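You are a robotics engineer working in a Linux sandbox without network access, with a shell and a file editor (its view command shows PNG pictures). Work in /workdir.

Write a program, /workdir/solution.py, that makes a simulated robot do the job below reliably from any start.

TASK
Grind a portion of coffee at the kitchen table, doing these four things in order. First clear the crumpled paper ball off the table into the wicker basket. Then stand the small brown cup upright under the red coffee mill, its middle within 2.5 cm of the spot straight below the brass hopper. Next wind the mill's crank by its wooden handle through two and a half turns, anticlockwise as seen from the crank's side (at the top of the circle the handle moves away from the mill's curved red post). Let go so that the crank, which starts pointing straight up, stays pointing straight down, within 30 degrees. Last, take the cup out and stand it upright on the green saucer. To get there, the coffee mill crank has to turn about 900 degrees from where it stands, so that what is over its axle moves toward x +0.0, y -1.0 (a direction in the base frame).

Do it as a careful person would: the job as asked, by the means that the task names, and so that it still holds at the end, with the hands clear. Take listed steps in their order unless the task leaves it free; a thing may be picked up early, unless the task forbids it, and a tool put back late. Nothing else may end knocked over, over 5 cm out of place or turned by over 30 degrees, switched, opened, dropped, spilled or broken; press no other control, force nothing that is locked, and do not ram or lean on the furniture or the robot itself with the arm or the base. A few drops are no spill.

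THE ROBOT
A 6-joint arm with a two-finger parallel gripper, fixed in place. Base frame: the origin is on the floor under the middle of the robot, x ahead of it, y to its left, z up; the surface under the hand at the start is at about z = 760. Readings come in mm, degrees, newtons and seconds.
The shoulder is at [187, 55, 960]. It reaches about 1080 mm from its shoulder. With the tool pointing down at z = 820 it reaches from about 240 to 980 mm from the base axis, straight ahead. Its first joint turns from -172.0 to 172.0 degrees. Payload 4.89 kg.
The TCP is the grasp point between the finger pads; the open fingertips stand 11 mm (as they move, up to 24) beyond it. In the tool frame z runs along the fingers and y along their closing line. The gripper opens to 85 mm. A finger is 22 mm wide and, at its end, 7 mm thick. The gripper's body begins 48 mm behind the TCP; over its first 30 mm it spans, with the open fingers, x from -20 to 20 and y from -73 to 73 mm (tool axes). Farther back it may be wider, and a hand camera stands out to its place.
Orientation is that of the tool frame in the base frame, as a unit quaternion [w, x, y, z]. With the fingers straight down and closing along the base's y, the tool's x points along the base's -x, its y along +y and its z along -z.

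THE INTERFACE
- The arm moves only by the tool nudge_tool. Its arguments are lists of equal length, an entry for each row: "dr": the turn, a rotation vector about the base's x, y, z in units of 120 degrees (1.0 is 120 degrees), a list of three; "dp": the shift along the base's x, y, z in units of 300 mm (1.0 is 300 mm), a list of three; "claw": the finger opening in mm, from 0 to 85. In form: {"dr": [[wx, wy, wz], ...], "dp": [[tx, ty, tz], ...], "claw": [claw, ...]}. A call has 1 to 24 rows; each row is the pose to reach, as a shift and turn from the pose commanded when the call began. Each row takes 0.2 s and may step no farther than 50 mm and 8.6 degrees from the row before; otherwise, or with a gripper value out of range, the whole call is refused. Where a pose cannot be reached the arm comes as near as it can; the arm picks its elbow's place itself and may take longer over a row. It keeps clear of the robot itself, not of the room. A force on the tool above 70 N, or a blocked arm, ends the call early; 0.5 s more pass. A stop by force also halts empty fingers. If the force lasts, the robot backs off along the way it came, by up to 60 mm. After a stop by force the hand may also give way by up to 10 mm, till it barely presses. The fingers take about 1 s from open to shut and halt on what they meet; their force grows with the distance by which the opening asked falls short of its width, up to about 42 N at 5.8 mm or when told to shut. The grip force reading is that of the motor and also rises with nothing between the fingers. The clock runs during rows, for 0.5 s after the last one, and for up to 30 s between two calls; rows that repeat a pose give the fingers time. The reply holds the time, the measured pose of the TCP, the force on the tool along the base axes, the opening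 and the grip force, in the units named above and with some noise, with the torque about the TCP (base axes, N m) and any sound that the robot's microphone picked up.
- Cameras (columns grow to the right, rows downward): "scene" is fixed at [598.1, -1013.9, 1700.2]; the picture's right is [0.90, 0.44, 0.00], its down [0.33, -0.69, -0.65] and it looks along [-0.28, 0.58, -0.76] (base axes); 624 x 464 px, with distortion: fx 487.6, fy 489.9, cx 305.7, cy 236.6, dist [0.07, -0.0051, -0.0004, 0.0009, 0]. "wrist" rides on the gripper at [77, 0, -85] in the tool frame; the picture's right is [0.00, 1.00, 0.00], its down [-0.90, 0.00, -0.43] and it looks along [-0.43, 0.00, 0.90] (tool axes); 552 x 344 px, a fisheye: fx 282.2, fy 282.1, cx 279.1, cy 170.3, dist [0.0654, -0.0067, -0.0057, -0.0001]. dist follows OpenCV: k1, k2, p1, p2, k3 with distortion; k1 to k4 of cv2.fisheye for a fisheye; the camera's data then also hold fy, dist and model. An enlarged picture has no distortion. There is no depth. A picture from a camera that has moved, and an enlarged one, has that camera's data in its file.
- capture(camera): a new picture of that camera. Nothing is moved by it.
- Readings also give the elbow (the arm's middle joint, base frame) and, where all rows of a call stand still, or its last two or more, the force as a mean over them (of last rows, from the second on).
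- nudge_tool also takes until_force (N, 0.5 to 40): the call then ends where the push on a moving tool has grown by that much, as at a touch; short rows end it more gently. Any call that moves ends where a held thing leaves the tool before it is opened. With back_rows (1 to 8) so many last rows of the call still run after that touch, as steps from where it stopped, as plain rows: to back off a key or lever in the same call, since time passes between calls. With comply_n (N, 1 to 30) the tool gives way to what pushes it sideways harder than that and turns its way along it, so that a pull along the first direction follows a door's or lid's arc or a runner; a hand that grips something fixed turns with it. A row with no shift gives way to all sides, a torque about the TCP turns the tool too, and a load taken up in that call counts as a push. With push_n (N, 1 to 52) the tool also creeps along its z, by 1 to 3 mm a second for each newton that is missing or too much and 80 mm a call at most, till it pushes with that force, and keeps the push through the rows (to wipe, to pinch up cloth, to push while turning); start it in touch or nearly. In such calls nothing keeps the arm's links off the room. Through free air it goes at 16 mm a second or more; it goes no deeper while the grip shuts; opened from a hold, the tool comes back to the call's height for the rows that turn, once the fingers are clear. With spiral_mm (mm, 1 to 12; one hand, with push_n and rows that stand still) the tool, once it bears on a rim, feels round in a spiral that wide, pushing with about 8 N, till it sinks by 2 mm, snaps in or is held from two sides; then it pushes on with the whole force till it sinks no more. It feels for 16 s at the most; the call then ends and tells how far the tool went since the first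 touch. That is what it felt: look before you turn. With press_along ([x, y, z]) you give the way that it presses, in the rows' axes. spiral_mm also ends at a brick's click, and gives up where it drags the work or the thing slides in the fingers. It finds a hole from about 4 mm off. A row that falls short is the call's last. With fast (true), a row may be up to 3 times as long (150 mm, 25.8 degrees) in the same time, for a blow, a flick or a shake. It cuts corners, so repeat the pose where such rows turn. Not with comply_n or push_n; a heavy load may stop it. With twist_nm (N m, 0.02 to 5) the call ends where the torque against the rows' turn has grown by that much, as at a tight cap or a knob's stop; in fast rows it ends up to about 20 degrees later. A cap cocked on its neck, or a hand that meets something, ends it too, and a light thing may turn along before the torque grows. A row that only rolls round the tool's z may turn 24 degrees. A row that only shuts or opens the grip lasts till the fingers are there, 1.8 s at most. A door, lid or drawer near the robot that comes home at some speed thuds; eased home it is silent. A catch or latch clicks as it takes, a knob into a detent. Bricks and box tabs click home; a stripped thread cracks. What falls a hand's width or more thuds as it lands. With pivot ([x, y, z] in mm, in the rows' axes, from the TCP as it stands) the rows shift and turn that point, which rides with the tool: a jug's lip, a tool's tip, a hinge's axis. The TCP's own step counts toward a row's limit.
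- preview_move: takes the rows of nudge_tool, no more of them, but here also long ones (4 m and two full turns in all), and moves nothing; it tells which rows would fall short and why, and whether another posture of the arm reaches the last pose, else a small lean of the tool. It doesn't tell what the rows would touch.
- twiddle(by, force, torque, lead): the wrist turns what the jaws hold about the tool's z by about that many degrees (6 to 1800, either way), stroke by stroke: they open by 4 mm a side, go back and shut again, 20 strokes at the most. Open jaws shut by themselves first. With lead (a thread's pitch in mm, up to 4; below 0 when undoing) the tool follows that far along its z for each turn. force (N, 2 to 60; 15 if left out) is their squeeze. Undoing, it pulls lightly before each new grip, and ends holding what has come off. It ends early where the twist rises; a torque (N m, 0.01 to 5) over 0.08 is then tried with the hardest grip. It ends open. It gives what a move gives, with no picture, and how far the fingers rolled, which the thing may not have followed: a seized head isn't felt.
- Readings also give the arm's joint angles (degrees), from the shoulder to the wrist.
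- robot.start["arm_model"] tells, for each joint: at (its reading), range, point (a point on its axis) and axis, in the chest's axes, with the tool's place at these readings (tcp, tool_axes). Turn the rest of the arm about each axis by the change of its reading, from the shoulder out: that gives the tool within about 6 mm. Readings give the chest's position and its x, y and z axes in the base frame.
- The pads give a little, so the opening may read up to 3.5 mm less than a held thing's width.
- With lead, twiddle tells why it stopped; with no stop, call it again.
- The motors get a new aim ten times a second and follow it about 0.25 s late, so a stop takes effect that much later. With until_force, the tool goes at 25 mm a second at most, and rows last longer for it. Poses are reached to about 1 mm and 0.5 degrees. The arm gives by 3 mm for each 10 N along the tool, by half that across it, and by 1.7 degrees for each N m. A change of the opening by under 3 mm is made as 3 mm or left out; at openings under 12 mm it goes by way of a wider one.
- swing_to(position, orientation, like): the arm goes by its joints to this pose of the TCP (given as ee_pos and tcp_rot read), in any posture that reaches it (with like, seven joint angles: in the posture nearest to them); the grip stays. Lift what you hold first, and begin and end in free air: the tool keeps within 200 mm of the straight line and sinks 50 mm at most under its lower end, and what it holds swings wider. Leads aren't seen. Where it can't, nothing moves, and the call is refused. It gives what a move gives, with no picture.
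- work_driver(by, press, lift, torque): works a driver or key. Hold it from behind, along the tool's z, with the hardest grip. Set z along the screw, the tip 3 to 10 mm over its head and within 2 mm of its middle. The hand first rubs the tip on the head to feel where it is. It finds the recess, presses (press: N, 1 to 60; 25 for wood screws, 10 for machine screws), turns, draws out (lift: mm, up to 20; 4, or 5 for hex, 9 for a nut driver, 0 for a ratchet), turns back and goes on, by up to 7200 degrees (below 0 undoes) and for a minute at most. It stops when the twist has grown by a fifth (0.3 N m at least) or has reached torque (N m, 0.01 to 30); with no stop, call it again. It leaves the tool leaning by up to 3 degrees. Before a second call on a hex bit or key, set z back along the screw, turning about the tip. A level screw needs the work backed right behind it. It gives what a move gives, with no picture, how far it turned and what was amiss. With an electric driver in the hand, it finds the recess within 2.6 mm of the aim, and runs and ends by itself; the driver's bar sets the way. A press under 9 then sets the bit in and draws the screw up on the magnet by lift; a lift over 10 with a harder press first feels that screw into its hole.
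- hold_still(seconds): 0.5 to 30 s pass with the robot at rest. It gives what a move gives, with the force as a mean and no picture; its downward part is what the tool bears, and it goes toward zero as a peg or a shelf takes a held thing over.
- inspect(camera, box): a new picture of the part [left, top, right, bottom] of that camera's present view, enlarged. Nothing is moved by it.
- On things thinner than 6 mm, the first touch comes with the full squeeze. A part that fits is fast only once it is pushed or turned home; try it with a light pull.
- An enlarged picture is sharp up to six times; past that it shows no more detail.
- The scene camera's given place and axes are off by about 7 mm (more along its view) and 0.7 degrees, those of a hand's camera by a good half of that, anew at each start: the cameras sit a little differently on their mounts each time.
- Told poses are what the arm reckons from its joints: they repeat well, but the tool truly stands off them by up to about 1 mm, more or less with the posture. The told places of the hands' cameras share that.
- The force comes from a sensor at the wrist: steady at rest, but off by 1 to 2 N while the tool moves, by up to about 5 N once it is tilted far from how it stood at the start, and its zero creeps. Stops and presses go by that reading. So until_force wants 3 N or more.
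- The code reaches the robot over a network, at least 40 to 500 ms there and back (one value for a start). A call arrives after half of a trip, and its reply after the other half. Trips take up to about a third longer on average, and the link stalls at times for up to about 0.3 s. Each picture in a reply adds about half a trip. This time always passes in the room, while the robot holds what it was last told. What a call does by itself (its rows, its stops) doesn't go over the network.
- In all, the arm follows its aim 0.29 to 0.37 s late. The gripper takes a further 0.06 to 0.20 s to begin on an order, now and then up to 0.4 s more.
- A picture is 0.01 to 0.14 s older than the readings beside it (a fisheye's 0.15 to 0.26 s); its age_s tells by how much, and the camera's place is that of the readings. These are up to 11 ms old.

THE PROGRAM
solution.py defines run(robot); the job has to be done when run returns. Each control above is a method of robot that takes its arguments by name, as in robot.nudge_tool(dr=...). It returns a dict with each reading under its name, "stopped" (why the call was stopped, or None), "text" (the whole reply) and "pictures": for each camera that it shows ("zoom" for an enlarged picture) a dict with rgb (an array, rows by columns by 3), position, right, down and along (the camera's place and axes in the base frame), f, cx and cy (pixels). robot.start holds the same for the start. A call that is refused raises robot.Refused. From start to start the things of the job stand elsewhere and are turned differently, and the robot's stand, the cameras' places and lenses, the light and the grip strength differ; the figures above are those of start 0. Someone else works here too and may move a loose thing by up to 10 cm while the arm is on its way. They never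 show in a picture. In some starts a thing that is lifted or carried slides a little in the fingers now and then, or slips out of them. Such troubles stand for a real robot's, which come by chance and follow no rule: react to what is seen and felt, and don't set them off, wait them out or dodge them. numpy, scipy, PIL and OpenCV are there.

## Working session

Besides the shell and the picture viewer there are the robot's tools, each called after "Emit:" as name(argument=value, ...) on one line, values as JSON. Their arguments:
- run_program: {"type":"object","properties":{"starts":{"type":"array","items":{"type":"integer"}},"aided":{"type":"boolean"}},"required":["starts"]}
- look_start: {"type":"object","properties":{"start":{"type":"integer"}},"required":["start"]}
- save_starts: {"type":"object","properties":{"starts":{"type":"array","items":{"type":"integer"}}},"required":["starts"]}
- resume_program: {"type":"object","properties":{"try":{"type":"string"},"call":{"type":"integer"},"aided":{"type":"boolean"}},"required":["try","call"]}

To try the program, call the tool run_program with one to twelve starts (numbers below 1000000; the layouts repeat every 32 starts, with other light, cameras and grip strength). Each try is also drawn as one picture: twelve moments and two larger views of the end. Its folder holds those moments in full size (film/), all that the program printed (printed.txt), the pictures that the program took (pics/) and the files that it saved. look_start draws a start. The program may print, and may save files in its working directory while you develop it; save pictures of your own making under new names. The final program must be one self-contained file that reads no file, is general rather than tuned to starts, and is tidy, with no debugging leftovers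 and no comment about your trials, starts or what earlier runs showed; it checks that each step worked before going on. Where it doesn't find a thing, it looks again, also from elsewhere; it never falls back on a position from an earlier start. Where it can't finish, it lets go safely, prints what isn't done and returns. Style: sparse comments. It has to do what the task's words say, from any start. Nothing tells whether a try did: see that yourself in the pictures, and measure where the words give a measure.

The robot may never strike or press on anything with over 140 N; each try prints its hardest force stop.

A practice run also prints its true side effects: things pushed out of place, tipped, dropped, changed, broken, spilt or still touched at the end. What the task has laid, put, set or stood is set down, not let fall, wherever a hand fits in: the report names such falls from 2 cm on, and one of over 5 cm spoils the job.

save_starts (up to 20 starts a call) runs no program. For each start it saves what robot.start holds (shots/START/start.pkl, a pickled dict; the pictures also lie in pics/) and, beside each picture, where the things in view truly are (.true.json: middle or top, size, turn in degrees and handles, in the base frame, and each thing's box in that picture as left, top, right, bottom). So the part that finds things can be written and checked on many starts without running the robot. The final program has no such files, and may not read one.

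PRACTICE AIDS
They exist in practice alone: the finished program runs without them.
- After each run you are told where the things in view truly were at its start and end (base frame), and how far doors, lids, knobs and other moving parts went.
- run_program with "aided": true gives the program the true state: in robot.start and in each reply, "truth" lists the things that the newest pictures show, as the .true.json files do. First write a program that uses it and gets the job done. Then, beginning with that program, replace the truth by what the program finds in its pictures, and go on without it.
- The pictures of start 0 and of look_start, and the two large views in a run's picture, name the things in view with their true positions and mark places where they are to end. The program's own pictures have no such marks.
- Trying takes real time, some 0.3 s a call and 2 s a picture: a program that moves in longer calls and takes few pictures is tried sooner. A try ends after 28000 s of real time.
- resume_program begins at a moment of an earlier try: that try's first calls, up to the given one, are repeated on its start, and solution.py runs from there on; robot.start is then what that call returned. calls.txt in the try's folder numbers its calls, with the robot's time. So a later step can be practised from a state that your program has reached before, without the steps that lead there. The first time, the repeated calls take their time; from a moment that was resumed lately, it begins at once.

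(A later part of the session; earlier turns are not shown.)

```bash
cd /workdir && ls && wc -l src/* dev/*.py && cat src/a_base.py src/b_view.py
```

```text
dev
pics
runs
shots
solution.py
src
start0
view
  201 src/a_base.py
   36 src/b_view.py
  124 src/d_room.py
  335 src/f_job.py
   32 dev/collect.py
   72 dev/eyes_aided.py
   14 dev/grid.py
  119 dev/lib.py
    6 dev/log.py
   12 dev/mont.py
   26 dev/plan_test.py
   14 dev/scan.py
   11 dev/sheet.py
   10 dev/summ.py
   16 dev/summ2.py
   14 dev/t1.py
   11 dev/t2.py
   16 dev/t3.py
   16 dev/t4.py
   11 dev/t5.py
   23 dev/tail_aided.py
   16 dev/tri.py
   26 dev/world.py
 1161 total
"""Grind a portion of coffee: paper ball to basket, cup under mill, wind the crank, cup to saucer.

Lengths are in mm and angles in degrees. A pose is (x, y, z, azimuth, tilt, side): the hand's camera
faces the azimuth, and the hand leans that way by tilt and across it by side. The mill's frame has
its origin on the table below the hopper, x along the crank's axle and y toward the post.
"""
import cv2
import numpy as np
from scipy import ndimage
from scipy.optimize import least_squares
from scipy.spatial.transform import Rotation

TABLE = 760.0
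UP = np.array([0.0, 0.0, 1.0])
OPEN = 85.0

CUP_RADIUS, CUP_HEIGHT = 31.5, 59.0
SAUCER_RADIUS, SAUCER_HEIGHT, SAUCER_FLOOR = 79.0, 22.0, 10.0
BASKET_RADIUS, BASKET_HEIGHT, BASKET_FLOOR = 111.0, 104.0, 9.0
HOPPER_RADIUS, HOPPER_HEIGHT = 52.0, 246.0
AXLE_HEIGHT, CRANK_RADIUS, HANDLE_RADIUS = 155.0, 71.0, 10.8
POST = np.array([(0, 34, 159), (0, 70, 157), (0, 105, 135), (0, 120, 90), (0, 113, 60), (0, 113, 10)], float)
WINDING = 900.0


class Trouble(Exception):
    """A step cannot go on as planned."""


# ---------------------------------------------------------------- geometry

def unit(v):
    return v / np.linalg.norm(v, axis=-1, keepdims=True)


def heading(angle):
    a = np.radians(angle)
    return np.stack([np.cos(a), np.sin(a), np.zeros_like(a)], -1)


def bearing(v):
    return np.degrees(np.arctan2(v[..., 1], v[..., 0]))


def wrap(angle, period=360):
    return (angle + period / 2) % period - period / 2


def gap(a, b):
    a, b = np.asarray(a), np.asarray(b)
    return np.sqrt((a[..., 0] - b[..., 0]) ** 2 + (a[..., 1] - b[..., 1]) ** 2)


def turn(axis, angle):
    return Rotation.from_rotvec(np.multiply.outer(angle, axis), degrees=True).as_matrix()


def posed(position, azimuth, tilt=0.0, side=0.0):
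    return np.stack(np.broadcast_arrays(*np.moveaxis(position, -1, 0), azimuth, tilt, side), -1)


def tool_axes(poses):
    angles = poses[..., 3:].reshape(-1, 3) + [0, 0, 180]
    return Rotation.from_euler('ZYX', angles, degrees=True).as_matrix().reshape(poses.shape[:-1] + (3, 3))


def shifted(poses, by):
    return posed(poses[..., :3] + by, *np.moveaxis(poses[..., 3:], -1, 0))


def backed(poses, distance):
    return shifted(poses, -distance * tool_axes(poses)[..., 2])


def raised(poses, distance):
    """Poses drawn up from a grasp, and a little back if the hand leans."""
    lean = np.radians(np.minimum(poses[..., 4:5], 25))
    return shifted(poses, distance * (np.cos(lean) * UP + np.sin(lean) * heading(poses[..., 3])))


def stride(change):
    """How far the hand goes for a change of pose."""
    return np.linalg.norm(change * [1, 1, 1, 2.5, 2.5, 2.5], axis=-1)


def dense(stops, step, swing):
    """The poses from the first stop to the last, no more than step and swing apart."""
    rows = [stops[0]]
    for a, b in zip(stops, stops[1:]):
        count = int(max(np.linalg.norm((b - a)[:3]) / step, np.abs(b - a)[3:].sum() / swing)) + 1
        rows.extend(np.linspace(a, b, count + 1)[1:])
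    return np.array(rows)


def crank_handle(angle, along):
    """A point on the handle's axis in the mill's frame, for a crank wound on from straight up."""
    a = np.radians(angle)
    return np.stack(np.broadcast_arrays(along, -CRANK_RADIUS * np.sin(a), AXLE_HEIGHT + CRANK_RADIUS * np.cos(a)), -1)


# ---------------------------------------------------------------- arm and hand

class Arm:
    """Closed-form kinematics in the elbow-up posture."""
    UPPER, FORE, SIDE, WRIST, HAND = 425.0, 392.0, 134.0, 100.0, 242.0
    MAST = (20, 33, 60, 81, 103), (-35, -17, -13, -9, -2)  # pan, and the lift that keeps the elbow off the mast

    def __init__(self, start):
        model = start['arm_model']
        self.base = np.add(start['chest position'], model['point'][0])
        self.limits = np.delete(model['range'], 2, 0) + [5, -5]
        self.limits[2], self.limits[4] = (15, 150), (15, 165)

    def untwisted(self, poses):
        """The same poses with each azimuth counted from the middle of the wrist's roll."""
        home = bearing(poses[..., :3] - self.base) + 165
        return posed(poses[..., :3], home + wrap(poses[..., 3] - home), poses[..., 4], poses[..., 5])

    def spheres(self, position, axes):
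        """Centres and radii that cover forearm and wrist, and whether each pose is within reach."""
        x, z = axes[..., 0], axes[..., 2]
        second = position - self.HAND * z
        pan = bearing(second - self.base) - np.degrees(np.arcsin(np.minimum(self.SIDE / gap(second, self.base), 1)))
        ahead, left = heading(pan), heading(pan + 90)
        link = unit(np.cross(z, left))
        first = second - self.WRIST * link
        u, v = np.sum((first - self.base) * ahead, -1), (first - self.base)[..., 2]
        bend = (u * u + v * v - self.UPPER ** 2 - self.FORE ** 2) / (2 * self.UPPER * self.FORE)
        elbow = np.arccos(np.clip(bend, -1, 1))
        lift = np.arctan2(u, v) - np.arctan2(self.FORE * np.sin(elbow), self.UPPER + self.FORE * np.cos(elbow))
        pitch = lift + elbow + np.arctan2(link[..., 2], np.sum(link * ahead, -1))
        yaw = np.arccos(np.clip(np.sum(z * left, -1), -1, 1))
        roll = np.arctan2(np.sum(np.cross(x, link) * z, -1), -np.sum(link * x, -1))
        joints = np.stack([pan, *np.degrees([lift, elbow, pitch, yaw, roll])], -1)
        reached = np.all((joints >= self.limits[:, 0]) & (joints <= self.limits[:, 1]), -1)
        reached &= joints[..., 1] > np.interp(pan, *self.MAST)

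        knee = self.base + self.UPPER * (np.sin(lift)[..., None] * ahead + np.cos(lift)[..., None] * UP)
        end = first - self.SIDE * left
        spans = [(knee, end, (0.4, 0.6, 0.75, 0.88, 1.0), 70), (end, first, (-0.15, 0.4, 0.7), 52),
                 (first, second, (-0.15, 0.2, 0.6, 1.0), 52)]
        centres = np.stack([a + t * (b - a) for a, b, parts, _ in spans for t in parts], -2)
        return centres, np.array([r for _, _, parts, r in spans for _ in parts]), reached


def hand_spheres(opening):
    """Rows of x, y, z and radius in the tool frame that cover the hand and its camera."""
    half, tip = opening / 2, np.interp(opening, [0, 30, 60, OPEN], [24, 23, 19, 11])
    side = [(x, half + y, tip - z, 0) for x in (-11, 11) for y in (0, 8) for z in (0, 19)]
    side += [(0, half + 4, tip - 36, 12), (0, half + 18, tip - 50, 15), (0, 45 + half / 4, -62, 15),
             (0, 54, -84, 15), (0, 20, -68, 20), (0, 24, -88, 20), (30, 18, -103, 3), (-30, 18, -103, 3)]
    side += [(x, y, z, 0) for x, z in ((-54, -81), (-54, -100), (-54, -120), (-32, -81)) for y in (6, 17)]
    side += [(x, 13, z, 0) for x, z in ((88, -83), (98, -107), (76, -117), (65, -93))]
    side = np.array(side, float)
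    middle = [(55, 0, -115, 9)] + [(0, 0, z, 41) for z in range(-135, -280, -24)]
    return np.vstack([side, side * [1, -1, 1, 1], middle])


class Hand:
    """The robot's controls in terms of absolute poses."""

    def __init__(self, robot, arm):
        self.robot, self.claw = robot, OPEN
        self.read(robot.start)
        self.pose = arm.untwisted(self.measured)

    def read(self, reply):
        w, x, y, z = reply['tcp_rot']
        azimuth, tilt, side = Rotation.from_quat([x, y, z, w]).as_euler('ZYX', degrees=True)
        self.measured = np.array([*reply['ee_pos'], azimuth, tilt, wrap(side - 180)])
        self.width = reply['width']

    def follow(self, stops, step=35.0, swing=8.0, **options):
        """Move through the stops; returns why the move ended early, or None."""
        path = dense([self.pose, *stops], step, swing)
        for i in range(1, len(path), 24):
            rows = path[i:i + 24]
            spin = Rotation.from_matrix(tool_axes(rows) @ tool_axes(self.pose).T).as_rotvec(degrees=True)
            try:
                reply = self.robot.nudge_tool(dp=((rows - self.pose)[:, :3] / 300).tolist(), dr=(spin / 120).tolist(),
                                              claw=[self.claw] * len(rows), **options)
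            except self.robot.Refused as refusal:
                return str(refusal)
            self.read(reply)
            self.pose = rows[-1]
            miss = self.measured - self.pose
            miss[3] = wrap(miss[3])
            if reply['stopped'] or np.linalg.norm(miss[:3]) > 12 or np.abs(miss[3:]).max() > 5:
                self.pose = self.pose + miss
                return reply['stopped'] or 'the arm fell short'
        return None

    def move(self, stops, **options):
        stopped = self.follow(stops, **options)
        if stopped:
            raise Trouble(stopped)

    def grip(self, opening):
        self.claw = float(np.clip(opening, 0, OPEN))
        self.follow([self.pose])
        return self.width


# ---------------------------------------------------------------- cameras

class View:
    """One picture with its camera."""

    def __init__(self, data, tool=None):
        self.rgb, self.tool = np.asarray(data['rgb']), tool
        self.told = np.array(data['position'], float), np.array([data[k] for k in ('right', 'down', 'along')]).T
        self.position, self.axes = self.told
        self.focal = np.array([data['f'], data.get('fy', data['f'])])
        self.centre = np.array([data['cx'], data['cy']])
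        self.fisheye = data.get('model') == 'fisheye'
        self.dist = np.array(data.get('dist', np.zeros(5)), float)

    def remount(self, error):
        """Correct the told camera pose by a shift and a small turn in the camera's own axes."""
        position, rot = self.told
        self.position, self.axes = position + rot @ error[:3], rot @ turn(error[3:], 1.0)

    def project(self, points):
        x, y, z = np.moveaxis((points - self.position) @ self.axes, -1, 0)
        if self.fisheye:
            r = np.hypot(x, y) + 1e-9
            t = np.arctan2(r, z)
            scale = t * np.polyval([*self.dist[3::-1], 1], np.minimum(t, 1.4) ** 2) / r
            u, v = x * scale, y * scale
        else:
            k1, k2, p1, p2, k3 = self.dist
            x, y = x / np.maximum(z, 1), y / np.maximum(z, 1)
            r2 = np.minimum(x * x + y * y, 2)
            scale = np.polyval([k3, k2, k1, 1], r2)
            u = x * scale + 2 * p1 * x * y + p2 * (r2 + 2 * x * x)
            v = y * scale + 2 * p2 * x * y + p1 * (r2 + 2 * y * y)
        return np.stack([u, v], -1) * self.focal + self.centre
```

```bash
cd /workdir && cat src/d_room.py dev/eyes_aided.py dev/world.py dev/tail_aided.py dev/build_aided.sh
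```

```text
# ---------------------------------------------------------------- free room

def block(coordinates, *spans):
    """Signed distance to the region where each coordinate lies within its span."""
    beyond = [np.maximum(low - c, c - high) for c, (low, high) in zip(coordinates, spans)]
    return np.sqrt(sum(np.maximum(b, 0) ** 2 for b in beyond)) + np.minimum(np.max(beyond, 0), 0)


def lathed(points, foot, rings):
    """Signed distance to a stack of upright rings, each (inner radius, outer radius, bottom, top)."""
    radius, height = gap(points, foot), points[..., 2] - foot[2]
    return np.min([block((radius, height), (a or -b, b), (low, high)) for a, b, low, high in rings], 0)


def rod(points, a, b, radius):
    along = np.clip((points - a) @ (b - a) / np.sum((b - a) ** 2), 0, 1)
    return np.linalg.norm(points - a - along[..., None] * (b - a), axis=-1) - radius


class Thing:
    """Where a thing's foot stands and which way it is turned."""

    def __init__(self, foot, yaw=0.0):
        self.foot, self.yaw = np.array(foot, float), float(yaw)

    def world(self, points):
        return self.foot + points @ turn(UP, self.yaw).T

    def local(self, points):
        return (points - self.foot) @ turn(UP, self.yaw)


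class Room:
    """What stands on the table, and the ways of the arm between it."""
    SHAPES = {'cup': [(0, 33, 0, CUP_HEIGHT), (0, 45, 15, 50)],
              'ball': [(0, 32, 0, 36)],
              'saucer': [(0, 50, 0, SAUCER_FLOOR), (55, SAUCER_RADIUS, 0, SAUCER_HEIGHT)],
              'basket': [(72, 100, 0, 50), (84, BASKET_RADIUS + 3, 50, BASKET_HEIGHT + 2)]}
    MILL = [(0, HOPPER_RADIUS, 230, HOPPER_HEIGHT), (0, 44, 210, 230), (0, 37, 176, 210), (0, 34, 125, 176),
            (0, 12, 110, 125)]
    AMPLE, TIGHT = 28.0, 9.0

    def __init__(self, arm):
        self.arm, self.things, self.crank = arm, {}, 0.0
        self.clutter = None

    def to_mill(self, points, crank):
        p = self.things['mill'].local(points)
        x, y, z = np.moveaxis(p, -1, 0)
        parts = [lathed(p, np.zeros(3), self.MILL), block((x, y, z), (-37, 37), (48, 192), (-40, 12)),
                 block((x, np.hypot(y, z - AXLE_HEIGHT)), (0, 72), (-10, 10)),
                 rod(p, np.array([-39, 0, AXLE_HEIGHT]), AXLE_HEIGHT * UP, 8)]
        parts += [rod(p, a, b, 18) for a, b in zip(POST, POST[1:])]
        if crank:
            parts += [rod(p, np.array([63, 0, AXLE_HEIGHT]), crank_handle(self.crank, 63), 9),
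                      rod(p, crank_handle(self.crank, 70), crank_handle(self.crank, 124), HANDLE_RADIUS + 2)]
        return np.min(parts, 0)

    def distance(self, points, ignore=()):
        """Distance to the nearest obstacle; the well-known mill is credited a few mm."""
        nearest = self.clutter.distance(points) if self.clutter else np.full(points.shape[:-1], 99.0)
        for name, thing in self.things.items():
            if name == 'mill':
                near = (gap(points, thing.world(np.array([25, 50, 0]))) < 240) & (points[..., 2] < TABLE + 350)
                own = self.to_mill(points[near], 'crank' not in ignore) + 6
            elif name not in ignore:
                near = (gap(points, thing.foot) < 210) & (points[..., 2] < TABLE + 210)
                own = lathed(points[near], thing.foot, self.SHAPES[name])
            else:
                continue
            nearest[near] = np.minimum(nearest[near], own)
        return nearest

    def clearance(self, poses, opening, ignore=(), load=np.zeros((0, 4))):
        """Room left round the arm, the hand and its load at each pose; negative if out of reach."""
        position, axes = poses[..., :3], tool_axes(poses)
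        links, radii, reached = self.arm.spheres(position, axes)
        hand = np.vstack([load, hand_spheres(opening)])
        centres = np.concatenate([position[..., None, :] + hand[:, :3] @ axes.swapaxes(-1, -2), links], -2)
        radii = np.concatenate([hand[:, 3], radii])
        above = (centres[..., 2] - radii - TABLE)[..., len(load):].min(-1)
        room = np.minimum((self.distance(centres, ignore) - radii).min(-1), 6 * above)
        return np.where(reached, room, -50)

    def route(self, start, goal, opening, ignore=(), load=np.zeros((0, 4)), low=False):
        """Stops that lead from start to goal, and the least clearance once a cramped start is left."""
        cramp = max(0.0, self.TIGHT - self.clearance(start, opening, ignore, load))

        def room_at(poses):
            return self.clearance(poses, opening, ignore, load) + cramp * (stride(poses - start) < 45)

        def cost(vias):
            ends = np.broadcast_to([start, goal], vias.shape)
            stops = np.concatenate([ends[:, :1], vias, ends[:, 1:]], 1)
            legs = np.diff(stops, axis=1)
            length = stride(legs)
            samples = stops[:, :3, None] + np.linspace(0, 1, 14)[:, None] * legs[:, :, None]
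            lack = np.maximum(self.AMPLE - room_at(samples), 0)
            height = (samples[..., 2] - min(start[2], goal[2])).mean(-1)
            return (length * (1 + (lack ** 2).mean(-1) / 25 + low * height / 40)).sum(1) + lack.max((1, 2)) ** 2

        pool = [np.linspace(start, goal, 4)[1:3]]
        for rise in (0, 25, 60, 110, 180, 280):
            level = max(start[2], goal[2]) + rise
            for first, second in ((0, 1), (0, 0.5), (0.5, 1), (0.25, 0.75)):
                vias = start + np.outer([first, second], goal - start)
                vias[:, 2] = level
                pool.append(vias)
        pool = np.array(pool)
        costs = cost(pool)
        random = np.random.default_rng(0)
        for spread in (0, 90, 70, 50, 35, 20):
            if spread:
                tries = pool[np.argsort(costs)[:4]].repeat(14, 0)
                tries += random.normal(size=tries.shape) * spread * [1, 1, 0.4, 0.5, 0, 0]
                tries[..., 2] = np.maximum(tries[..., 2], min(start[2], goal[2]))
                pool, costs = np.concatenate([pool, tries]), np.concatenate([costs, cost(tries)])
            stops = [*pool[np.argmin(costs)], goal]
            room = room_at(dense([start, *stops], 8, 4))
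            if room.min() >= min(self.AMPLE, room[0], room[-1]) - 3 and (spread or not low):
                break
        return stops, room.min()

import pickle
class Spy:
    """logs truth changes and calls"""
    def __init__(s,robot):
        s.robot=robot; s.start=robot.start; s.Refused=robot.Refused; s.T={}; s.t=0; s.pos=robot.start['ee_pos']; s.log=[]; s.note(robot.start)
    def note(s,r):
        if 'ee_pos' in r: s.pos=r['ee_pos']
        s.t=r.get('t',s.t)
        for t in r.get('truth',[]): s.T[t['name']]=t
        s.log.append((s.t,s.pos,r.get('width'),r.get('force'),r.get('stopped'),{t['name']:(t.get('centre'),t.get('yaw'),t.get('tilt'),t.get('now')) for t in r.get('truth',[])}))
        return r
    def __getattr__(s,n):
        f=getattr(s.robot,n)
        return lambda **k: s.note(f(**k))
class Eyes:
    def __init__(s,robot,hand,room):
        s.robot,s.hand,s.room=robot,hand,room; s.things=room.things; s.surveyed=False; s.shots=[]
        s.shots.append(dict(tag='start',pic=robot.start['pictures']['scene'],pose=hand.pose.copy(),truth=dict(robot.T),cam='scene'))
        s.shots.append(dict(tag='start',pic=robot.start['pictures']['wrist'],pose=hand.pose.copy(),truth=dict(robot.T),cam='wrist'))
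    def snap(s,tag,cam='wrist'):
        s.robot.hold_still(seconds=0.5)
        r=s.robot.capture(camera=cam)
        s.shots.append(dict(tag=tag,pic=r['pictures'][cam],pose=s.hand.measured.copy(),truth=dict(s.robot.T),cam=cam,seen=[t['name'] for t in r['truth']],t=s.robot.t,crank=s.room.crank,believed={k:(v.foot.copy(),v.yaw) for k,v in s.things.items()}))
        return things_from(s.robot.T)
    def find_mill_roughly(s):
        s.things.update(things_from(s.robot.T)); s.room.clutter=TrueClutter(s.things['mill'])
    def survey(s,travel):
        arm=s.room.arm; centre=s.things['mill'].world(np.array([-110.,-60,0]))
        home=bearing(arm.base-centre); order=np.arange(-125,126,50.)
        if s.hand.pose[3]>arm.untwisted(posed(centre,home))[3]: order=order[::-1]
        for k in order:
            poses=arm.untwisted(posed(centre+heading(home+k)*np.arange(120,-100,-30)[:,None]+450*UP,home+k,3.))
            ok=s.room.clearance(poses,85)>25
            if not ok.any(): print('skip',k); continue
            travel(poses[np.argmax(ok)]); s.things.update(s.snap('survey'))
        s.snap('survey','scene')
        s.surveyed=True
    def vantage(s,target,tilts,dist):
        az,tilt=np.meshgrid(np.arange(0,360,12.),tilts)
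        poses=backed(s.room.arm.untwisted(posed(target,az,tilt)).reshape(-1,6),dist)
        eye=poses[:,:3]+tool_axes(poses)@[77,0,-85]
        return poses,eye
    def look(s,name,travel):
        target=s.things[name].foot+{'cup':59,'ball':18,'basket':60,'saucer':20}[name]*UP
        poses,eye=s.vantage(target,(0,12,24,36),{'basket':230,'saucer':190}.get(name,150))
        ray=target+np.linspace(0.1,1,12)[:,None,None]*(eye-target)
        sight=s.room.distance(ray,(name,'saucer')).min(0)
        room=s.room.clearance(poses,85)
        score=np.minimum(room,28)*2+np.minimum(sight,35)-0.3*poses[:,4]-0.02*np.linalg.norm((poses-s.hand.pose)*[1,1,1,2.5,2.5,2.5],axis=1)
        travel(poses[np.argmax(score)])
        now=s.snap('look '+name); s.report(name,now); s.things[name]=now[name]
        return s.things[name]
    def report(s,name,now):
        d=now[name].foot-s.things[name].foot
        print(f'{s.robot.t:6.1f} {s.shots[-1]["tag"]:14s} at',np.round(s.things['mill'].local(now[name].foot)),'diff',np.round(d),'yaw',round(wrap(now[name].yaw-s.things[name].yaw)),'tilt',now[name].tilt,'MOVED' if gap(d,[0,0])>12 else '')
    def confirm(s,name):
        now=s.snap('confirm '+name); s.report(name,now); d=now[name].foot-s.things[name].foot; s.things[name]=now[name]
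        if gap(d,[0,0])>12: raise Trouble('moved')
        return d*[1,1,0]
    def still_there(s,name):
        now=s.snap('still '+name); s.report(name,now); d=now[name].foot-s.things[name].foot; s.things[name]=now[name]
        return gap(d,[0,0])<8
    def read_crank(s,travel):
        m=s.things['mill']; target=m.world(np.array([100.,0,155]))
        for az,tilt in ((0,0),(90,0),(200,25)):
            poses=s.room.arm.untwisted(backed(posed(target,m.yaw+az+np.arange(-30,31,10.),tilt),190))
            room=s.room.clearance(poses,85)
            if room.max()<20: continue
            travel(poses[np.argmax(np.minimum(room,28)-0.1*np.abs(np.arange(-30,31,10.)))]); s.snap('crank')
        s.snap('crank','scene')
        print('crank believed',s.room.crank,'true',s.robot.T['coffee mill crank']['now'])
# dev: truth -> things, and hand-measured clutter
def things_from(truth):
    T={t['name']:t for t in truth} if isinstance(truth,list) else truth
    out={}
    if 'spot under the coffee mill' in T:
        s=T['spot under the coffee mill']; out['mill']=Thing(s['top'],s['yaw'])
    for n,k in (('paper ball','ball'),('wicker basket','basket'),('coffee cup','cup'),('glass saucer','saucer')):
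        if n in T:
            t=T[n]; f=np.array([*t['centre'][:2],t['foot_top_z'][0]])
            if k=='cup': f=f-11*heading(t['yaw'])
            out[k]=Thing(f,t['yaw']); out[k].tilt=t.get('tilt',0)
    return out
class TrueClutter:
    def __init__(s,mill):
        s.mill=mill; s.lo=np.array([-750,-600,0.]); p=np.moveaxis(np.mgrid[-750:450:6.,-600:300:6.,0:420:6.],0,-1).astype(np.float32)
        import os
        if os.path.exists('/workdir/dev/clutter.npy'): s.F=np.load('/workdir/dev/clutter.npy')
        else: s.F=s.exact(p).astype(np.float32); np.save('/workdir/dev/clutter.npy',s.F)
    def distance(s,points):
        i=np.clip(np.rint((s.mill.local(points)-s.lo)/6).astype(int),0,np.array(s.F.shape)-1)
        return s.F[i[...,0],i[...,1],i[...,2]].astype(float)
    def exact(s,p):
        A=lambda *v: np.array(v,float)
        d=[lathed(p,A(x,y,0),[(0,r,0,h)]) for x,y,r,h in ((-90,-225,68,88),(125,-305,52,80),(255,-290,72,38),(-428,-230,116,20),(-100,-435,70,25),(-630,-35,55,240))]
        d+=[rod(p,A(12,-185,16),A(12,-325,14),17),rod(p,A(260,80,66),A(266,3,302),16),block(np.moveaxis(p,-1,0),(200,310),(-125,130),(0,20)),block(np.moveaxis(p,-1,0),(225,295),(-10,110),(0,80))]
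        return np.min(d,0)

import builtins
def print(*a,**k):
    t=' '.join(str(x) for x in a)
    open('log.txt','a').write(t+'\n')
    if any(w in t for w in ('trouble','Stopped','!!')) or ('MOVED' in t and 'look ball' not in t): builtins.print(t)

_run=run; _Job=Job; JOB=[]
class Job(_Job):
    def __init__(s,robot): super().__init__(robot); JOB.append(s)
    def take(s,name,grasp,widths):
        m=s.things['mill']
        try: super().take(name,grasp,widths)
        finally: print('  take',name,'az',round((grasp[3]-m.yaw)%360),'tilt',grasp[4],'delta',round(wrap(grasp[3]-s.things[name].yaw)),'width',s.hand.width)
    def set_down(s,rest):
        super().set_down(rest); print('  set down dz',round(s.hand.pose[2]-rest,1),'az',round((s.hand.pose[3]-s.things['mill'].yaw)%360),'width',s.hand.width)
        if s.holding=='cup': s.eyes.snap('held')
def run(robot):
    spy=Spy(robot)
    try: _run(spy)
    finally:
        pickle.dump(dict(shots=JOB[0].eyes.shots,log=spy.log,start={k:v for k,v in robot.start.items() if k!='pictures'}),open('shots.pkl','wb'))
        print('t',spy.t,'calls',len(spy.log))
cd /workdir && cat src/a_base.py src/d_room.py dev/world.py dev/eyes_aided.py src/f_job.py dev/tail_aided.py > solution.py && python3 -c "import ast;ast.parse(open('solution.py').read())"
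```

```bash
cd /workdir && cat src/f_job.py
```

```text
# ---------------------------------------------------------------- the job

def cup_grasp(foot, azimuth, tilt):
    behind, height = np.interp(tilt, [0, 53], [0, 13]), np.interp(tilt, [0, 53], [44, 39])
    return posed(foot + behind * heading(azimuth) + height * UP, azimuth, tilt)


def handle_room(offset, tilt):
    """Roughly the mm between fingers and cup handle, for a hand turned by offset from the handle."""
    toward = np.interp(tilt, [0, 15, 30, 53], [55, 45, 32, 24])
    return np.maximum(toward - np.abs(wrap(offset)), 55 - np.abs(wrap(offset - 180)))


def carried(grasp, points, radius=0.0):
    local = (points - grasp[:3]) @ tool_axes(grasp)
    return np.column_stack([local, np.full(len(local), radius)])


class Job:
    STEEP, FLAT = (0, 12, 25), (53,)
    AROUND = np.arange(0, 360, 6.0)
    BACK, LIFT, ENOUGH = 62.0, 16.0, 16.0
    TRIES = 5

    def __init__(self, robot):
        self.arm = Arm(robot.start)
        self.hand = Hand(robot, self.arm)
        self.room = Room(self.arm)
        self.eyes = Eyes(robot, self.hand, self.room)
        self.things = self.room.things
        self.holding, self.staged = None, False

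    # ---- moving about

    def travel(self, goal, ignore=(), load=np.zeros((0, 4)), low=False):
        opening = self.hand.width if self.holding else self.hand.claw
        stops, room = self.room.route(self.hand.pose, goal, opening, ignore, load, low)
        if room < 2:
            raise Trouble('no free way')
        self.hand.move(stops, **({'step': 16, 'swing': 5} if self.holding else {}))

    def stance_room(self, poses, ignore, opening=OPEN):
        """Clearance at poses and on the way in to them."""
        way = np.stack([raised(poses, back) for back in (0, self.BACK / 2, self.BACK)])
        return np.minimum(self.room.clearance(way, opening, ignore).min(0), self.room.AMPLE)

    def take(self, name, grasp, widths):
        self.hand.move([grasp], step=14)
        width = self.hand.grip(widths[0] - 8)
        if not widths[0] < width < widths[1]:
            raise Trouble(f'the {name} is not in the grip')
        self.holding = name
        self.hand.grip(width - 7)

    def set_down(self, rest):
        """Lower what is held until it touches near the height given, or twice at another."""
        down, touched = self.hand.pose.copy(), np.inf
        down[2] = rest - 6
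        while True:
            stopped = self.hand.follow([down], step=3 if self.hand.pose[2] < rest + 25 else 5, until_force=4)
            if stopped and 'as much as was asked' not in stopped:
                raise Trouble(stopped)
            if not stopped or self.hand.pose[2] < rest + 2 or self.hand.pose[2] > touched - 1.5:
                return
            touched = self.hand.pose[2]

    def let_go(self, opening=OPEN, back=BACK):
        self.hand.grip(opening)
        self.holding = None
        self.hand.move([raised(self.hand.pose, back)], step=14)

    def recover(self):
        """Set down whatever is still held and draw the hand back."""
        if self.holding and self.hand.width > self.hand.claw + 3:
            down = self.hand.pose.copy()
            down[2] = TABLE + 26
            self.hand.follow([down], step=5, until_force=4)
        self.hand.grip(min(OPEN, self.hand.width + 30))
        self.holding = None
        ways = np.array([backed(self.hand.pose, self.BACK), shifted(self.hand.pose, self.BACK * UP), self.hand.pose])
        room = self.room.clearance(ways, self.hand.claw, ('cup', 'ball', 'crank'))
        self.hand.follow([ways[np.argmax(np.minimum(room, self.room.TIGHT))]], step=10, until_force=15)
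        self.hand.grip(OPEN)

    # ---- looking

    def survey(self):
        self.eyes.find_mill_roughly()
        self.eyes.survey(self.travel)

    def look(self, name):
        return self.eyes.look(name, self.travel)

    # ---- the ball

    def ball_in_basket(self):
        ball = self.look('ball')
        return gap(ball.foot, self.things['basket'].foot) < BASKET_RADIUS - 35 and self.look('basket')

    def move_ball(self):
        ball = self.things['ball']
        azimuths, tilts = np.meshgrid(ball.yaw + self.AROUND, (0, 12, 25, 35))
        grasps = self.arm.untwisted(posed(ball.foot + 24 * UP, azimuths, tilts)).reshape(-1, 6)
        askew = np.abs(wrap(grasps[:, 3] - ball.yaw, 180))
        room = self.stance_room(grasps, ('ball',))
        score = room - 0.3 * askew - 0.3 * grasps[:, 4] - 0.02 * np.abs(grasps[:, 3] - self.hand.pose[3])
        grasp = grasps[np.argmax(np.where(room > 4, score, -1e3))]
        self.travel(raised(grasp, self.BACK))
        grasp = shifted(grasp, self.eyes.confirm('ball'))
        self.take('ball', grasp, (25, 72))
        load = carried(grasp, ball.foot + [18 * UP], 34)
        self.hand.move([shifted(grasp, 40 * UP)], step=12)
        for _ in range(self.TRIES):
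            basket = self.things['basket']
            opening = min(OPEN, self.hand.width + 16)
            drops = posed(basket.foot + 8 * heading(self.AROUND) * -1 + (BASKET_FLOOR + 26) * UP, self.AROUND)
            drops = self.arm.untwisted(drops)
            room = np.minimum(self.stance_room(drops, ('ball',), opening),
                              self.stance_room(backed(drops, self.BACK), ('ball',), opening))
            drop = drops[np.argmax(room - 0.03 * np.abs(drops[:, 3] - self.hand.pose[3]))]
            self.travel(backed(drop, 135), ('ball',), load)
            if self.eyes.still_there('basket'):
                break
        else:
            raise Trouble('the basket keeps moving')
        self.set_down(drop[2] - 2)
        self.things['ball'] = Thing([*self.hand.pose[:2], TABLE + BASKET_FLOOR])
        self.let_go(opening, 135)
        self.hand.grip(OPEN)

    # ---- the cup

    def stances(self, foot, tilt):
        """Grasps all round a cup at foot, counted from its handle, and their clearances."""
        poses = self.arm.untwisted(cup_grasp(foot[..., None, :], self.things['cup'].yaw + self.AROUND, tilt))
        return poses, self.stance_room(poses, ('cup',))

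    def cup_load(self, tilt):
        ring = heading(np.arange(0, 360, 45.0))
        outline = np.vstack([ring * 25, ring * 45 + 22 * UP, ring * 45 + 55 * UP])
        return carried(cup_grasp(np.zeros(3), 0.0, tilt), outline)

    def straight_room(self, grasps, drops, tilt):
        way = shifted(np.linspace(grasps, drops, 9), self.LIFT * UP)
        return self.room.clearance(way, 62, ('cup', 'saucer'), self.cup_load(tilt)).min(0)

    def best_carry(self, options):
        """Of (room at the ends, preference, grasp, drop), the one with most room all the way, and that room."""
        best = -1e3, None, None
        for room, _, grasp, drop in sorted(options, key=lambda option: -min(option[0], self.ENOUGH) - option[1])[:4]:
            start, goal = shifted(grasp, self.LIFT * UP), shifted(drop, self.LIFT * UP)
            if min(room, self.ENOUGH) > best[0]:
                stops, between = self.room.route(start, goal, 62, ('cup',), self.cup_load(grasp[4]), low=True)
                rise = max(stop[2] for stop in stops) - max(start[2], goal[2])
                room = min(room, between + 3, self.ENOUGH) - max(0, rise - 25) / 5
                best = max(best, (room, grasp, drop), key=lambda option: option[0])
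        return best

    def direct_carry(self, goal, tilts):
        options = []
        for tilt in tilts:
            grasps, grasp_room = self.stances(self.things['cup'].foot, tilt)
            grasp_room = np.minimum(grasp_room, handle_room(self.AROUND, tilt))
            drops, drop_room = self.stances(goal, tilt)
            drops, drop_room = drops[drop_room > 0], drop_room[drop_room > 0]
            for i in np.flatnonzero(grasp_room > 0) if len(drops) else ():
                between = np.minimum(self.straight_room(grasps[i], drops, tilt), self.ENOUGH)
                liking = 0.2 * (drop_room + grasp_room[i]) + 0.3 * between - 0.01 * np.abs(drops[:, 3] - grasps[i, 3])
                j = np.argmax(np.minimum(drop_room, self.ENOUGH) + liking)
                if tilt < 45 or abs(drops[j, 3] - grasps[i, 3]) < 70:
                    options.append((min(grasp_room[i], drop_room[j]), liking[j], grasps[i], drops[j]))
        return self.best_carry(options)

    def staging_carry(self, goal, tilts):
        """A carry to a free place from where a new grasp takes the cup straight to the goal."""
        cup, mill = self.things['cup'], self.things['mill']
        places = mill.world(np.mgrid[-200:101:20, -140:81:20, 0:1].reshape(3, -1).T.astype(float))
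        places = places[self.room.distance(places + 15 * UP, ('cup',)) > 60]
        ready = np.full((len(places), len(self.AROUND)), -1e3)
        for tilt in tilts:
            drops, drop_room = self.stances(goal, tilt)
            for j in np.flatnonzero(drop_room > min(drop_room.max(), self.ENOUGH) - 3)[::1 if tilt > 45 else 2]:
                grasps = cup_grasp(places, drops[j, 3], tilt)
                room = np.minimum(self.stance_room(grasps, ('cup',)), self.straight_room(grasps, drops[j], tilt) + 3)
                fit = handle_room(self.AROUND[j] - self.AROUND, tilt) - 6
                ready = np.maximum(ready, np.minimum(np.minimum(room, drop_room[j])[:, None], fit))
        useful = ready.max(1) > ready.max() - 8
        places, ready = places[useful], ready[useful]
        options = []
        for tilt in self.STEEP + self.FLAT:
            grasps, grasp_room = self.stances(cup.foot, tilt)
            grasp_room = np.minimum(grasp_room, handle_room(self.AROUND, tilt))
            if grasp_room.max() < 0:
                continue
            drops, drop_room = self.stances(places, tilt)
            for i in np.flatnonzero(grasp_room > min(grasp_room.max() - 3, self.ENOUGH)):
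                rooms = np.broadcast_arrays(grasp_room[i], drop_room, np.roll(ready, i, 1))
                room = np.min(rooms, 0).ravel()
                liking = (0.2 * np.sum(rooms, 0) - 0.01 * np.abs(drops[..., 3] - grasps[i, 3]) - 0.06 * tilt
                          - 0.005 * (gap(places, cup.foot) + gap(places, goal))[:, None]).ravel()
                top = np.argsort(-np.minimum(room, self.ENOUGH) - liking)[:40:2]
                ends = drops.reshape(-1, 6)[top]
                between = np.minimum(self.straight_room(grasps[i], ends, tilt), self.ENOUGH)
                k = np.argmax(np.minimum(room[top], self.ENOUGH) + liking[top] + 0.3 * between)
                options.append((room[top[k]], liking[top[k]] + 0.3 * between[k], grasps[i], ends[k]))
        return self.best_carry(options)

    def plan_carry(self, goal, tilts):
        room, grasp, drop = self.direct_carry(goal, tilts)
        if room < (6 if self.staged else self.ENOUGH - 4):
            staging = self.staging_carry(goal, tilts)
            self.staged = staging[0] > room + 3
            if self.staged:
                room, grasp, drop = staging
        else:
            self.staged = False
        if room < 1:
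            raise Trouble('no way to carry the cup')
        return grasp, drop

    def move_cup(self, target, tilts):
        """Carry the cup onto the target, or else to where it can be grasped for that."""
        goal = self.things[target].foot + (SAUCER_FLOOR if target == 'saucer' else 0) * UP
        grasp, drop = self.plan_carry(goal, tilts)
        self.travel(raised(grasp, self.BACK))
        grasp = shifted(grasp, self.eyes.confirm('cup'))
        self.take('cup', grasp, (50, 69))
        self.hand.move([shifted(grasp, self.LIFT * UP)], step=5)
        try:
            self.travel(shifted(drop, self.LIFT * UP), ('cup',), self.cup_load(grasp[4]), low=True)
            self.set_down(drop[2])
        finally:
            cup, now = self.things['cup'], self.hand.pose
            foot = now[:3] - cup_grasp(np.zeros(3), now[3], grasp[4])[:3]
            self.things['cup'] = Thing([*foot[:2], goal[2] if gap(foot, goal) < 40 else TABLE], cup.yaw + now[3] - grasp[3])
        self.let_go()

    def cup_under_mill(self):
        return gap(self.look('cup').foot, self.things['mill'].foot) < 9

    def cup_on_saucer(self):
        return gap(self.look('saucer').foot, self.look('cup').foot) < 16

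    # ---- the crank

    def crank_grasp(self, angle, side):
        mill = self.things['mill']
        return backed(self.arm.untwisted(posed(mill.world(crank_handle(angle, 114.0)), mill.yaw, 0.0, side)), 7)

    def plan_stroke(self, angle, left):
        """Poses that swing hand and crank together, as far as there is room."""
        sides = np.arange(-54.0, 45.0, 3)[:, None]
        for span in (75, 60, 45, 30, 20):
            span = left if left < span + 10 else span
            swing = np.linspace(0, span + 2.5, int(span / 6) + 2)
            strokes = self.crank_grasp(angle + swing, sides + swing)
            visited = np.concatenate([strokes, backed(strokes[:, [0, -1]], 50)], 1)
            room = self.room.clearance(visited, 42, ('crank',)).min(1)
            best = np.argmax(np.minimum(room, 20) - 0.1 * np.abs(sides[:, 0] + span / 2))
            if room[best] > (16 if span > 40 else 12):
                break
        if room[best] < 4:
            raise Trouble('no room to wind the crank')
        return strokes[best], span

    def wind(self):
        self.hand.grip(42)
        at_handle = False
        while self.room.crank < WINDING - 1:
            stroke, span = self.plan_stroke(self.room.crank, WINDING - self.room.crank)
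            if at_handle:
                swing = np.linspace(self.hand.pose[5], stroke[0, 5], int(abs(self.hand.pose[5] - stroke[0, 5]) / 7) + 2)
                self.hand.move([*backed(self.crank_grasp(self.room.crank, swing), 12), stroke[0]])
            else:
                self.travel(backed(stroke[0], 50))
                self.hand.move([stroke[0]], step=12)
            at_handle = True
            if not 17 < self.hand.grip(12) < 26:
                raise Trouble('the handle is not in the grip')
            try:
                self.hand.move(stroke[1:])
            finally:
                self.room.crank += max(0, self.hand.pose[5] - stroke[0, 5] - 2.5)
            self.hand.grip(42)
        self.hand.move([backed(self.hand.pose, 50)], step=14)
        self.hand.grip(OPEN)

    def crank_wound(self):
        if self.room.crank > 0:
            self.eyes.read_crank(self.travel)
        return self.room.crank > WINDING - 12

    # ---- all of it

    def achieve(self, done, act):
        """Act until the check holds; returns the last trouble if it never does."""
        trouble = 'it did not hold'
        for attempt in range(self.TRIES + 2):
            try:
                if done():
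                    return None
                if attempt <= self.TRIES:
                    act()
            except Trouble as error:
                trouble = str(error)
                print('trouble:', trouble)
                self.recover()
        return trouble

    def withdraw(self):
        rest = self.hand.pose.copy()
        rest[2] = max(rest[2], TABLE + 330)
        try:
            self.travel(rest)
        except Trouble:
            pass


def run(robot):
    job = Job(robot)
    steps = [('find the things', lambda: job.eyes.surveyed, job.survey),
             ('clear the paper ball into the basket', job.ball_in_basket, job.move_ball),
             ('stand the cup under the mill', job.cup_under_mill, lambda: job.move_cup('mill', job.FLAT)),
             ('wind the crank', job.crank_wound, job.wind),
             ('stand the cup on the saucer', job.cup_on_saucer, lambda: job.move_cup('saucer', job.STEEP))]
    for i, (_, done, act) in enumerate(steps):
        trouble = job.achieve(done, act)
        if trouble:
            print(f'Stopped ({trouble}). Not done: ' + '; '.join(step[0] for step in steps[i:]))
            break
    else:
        print('All four steps are done.')
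    job.withdraw()
```

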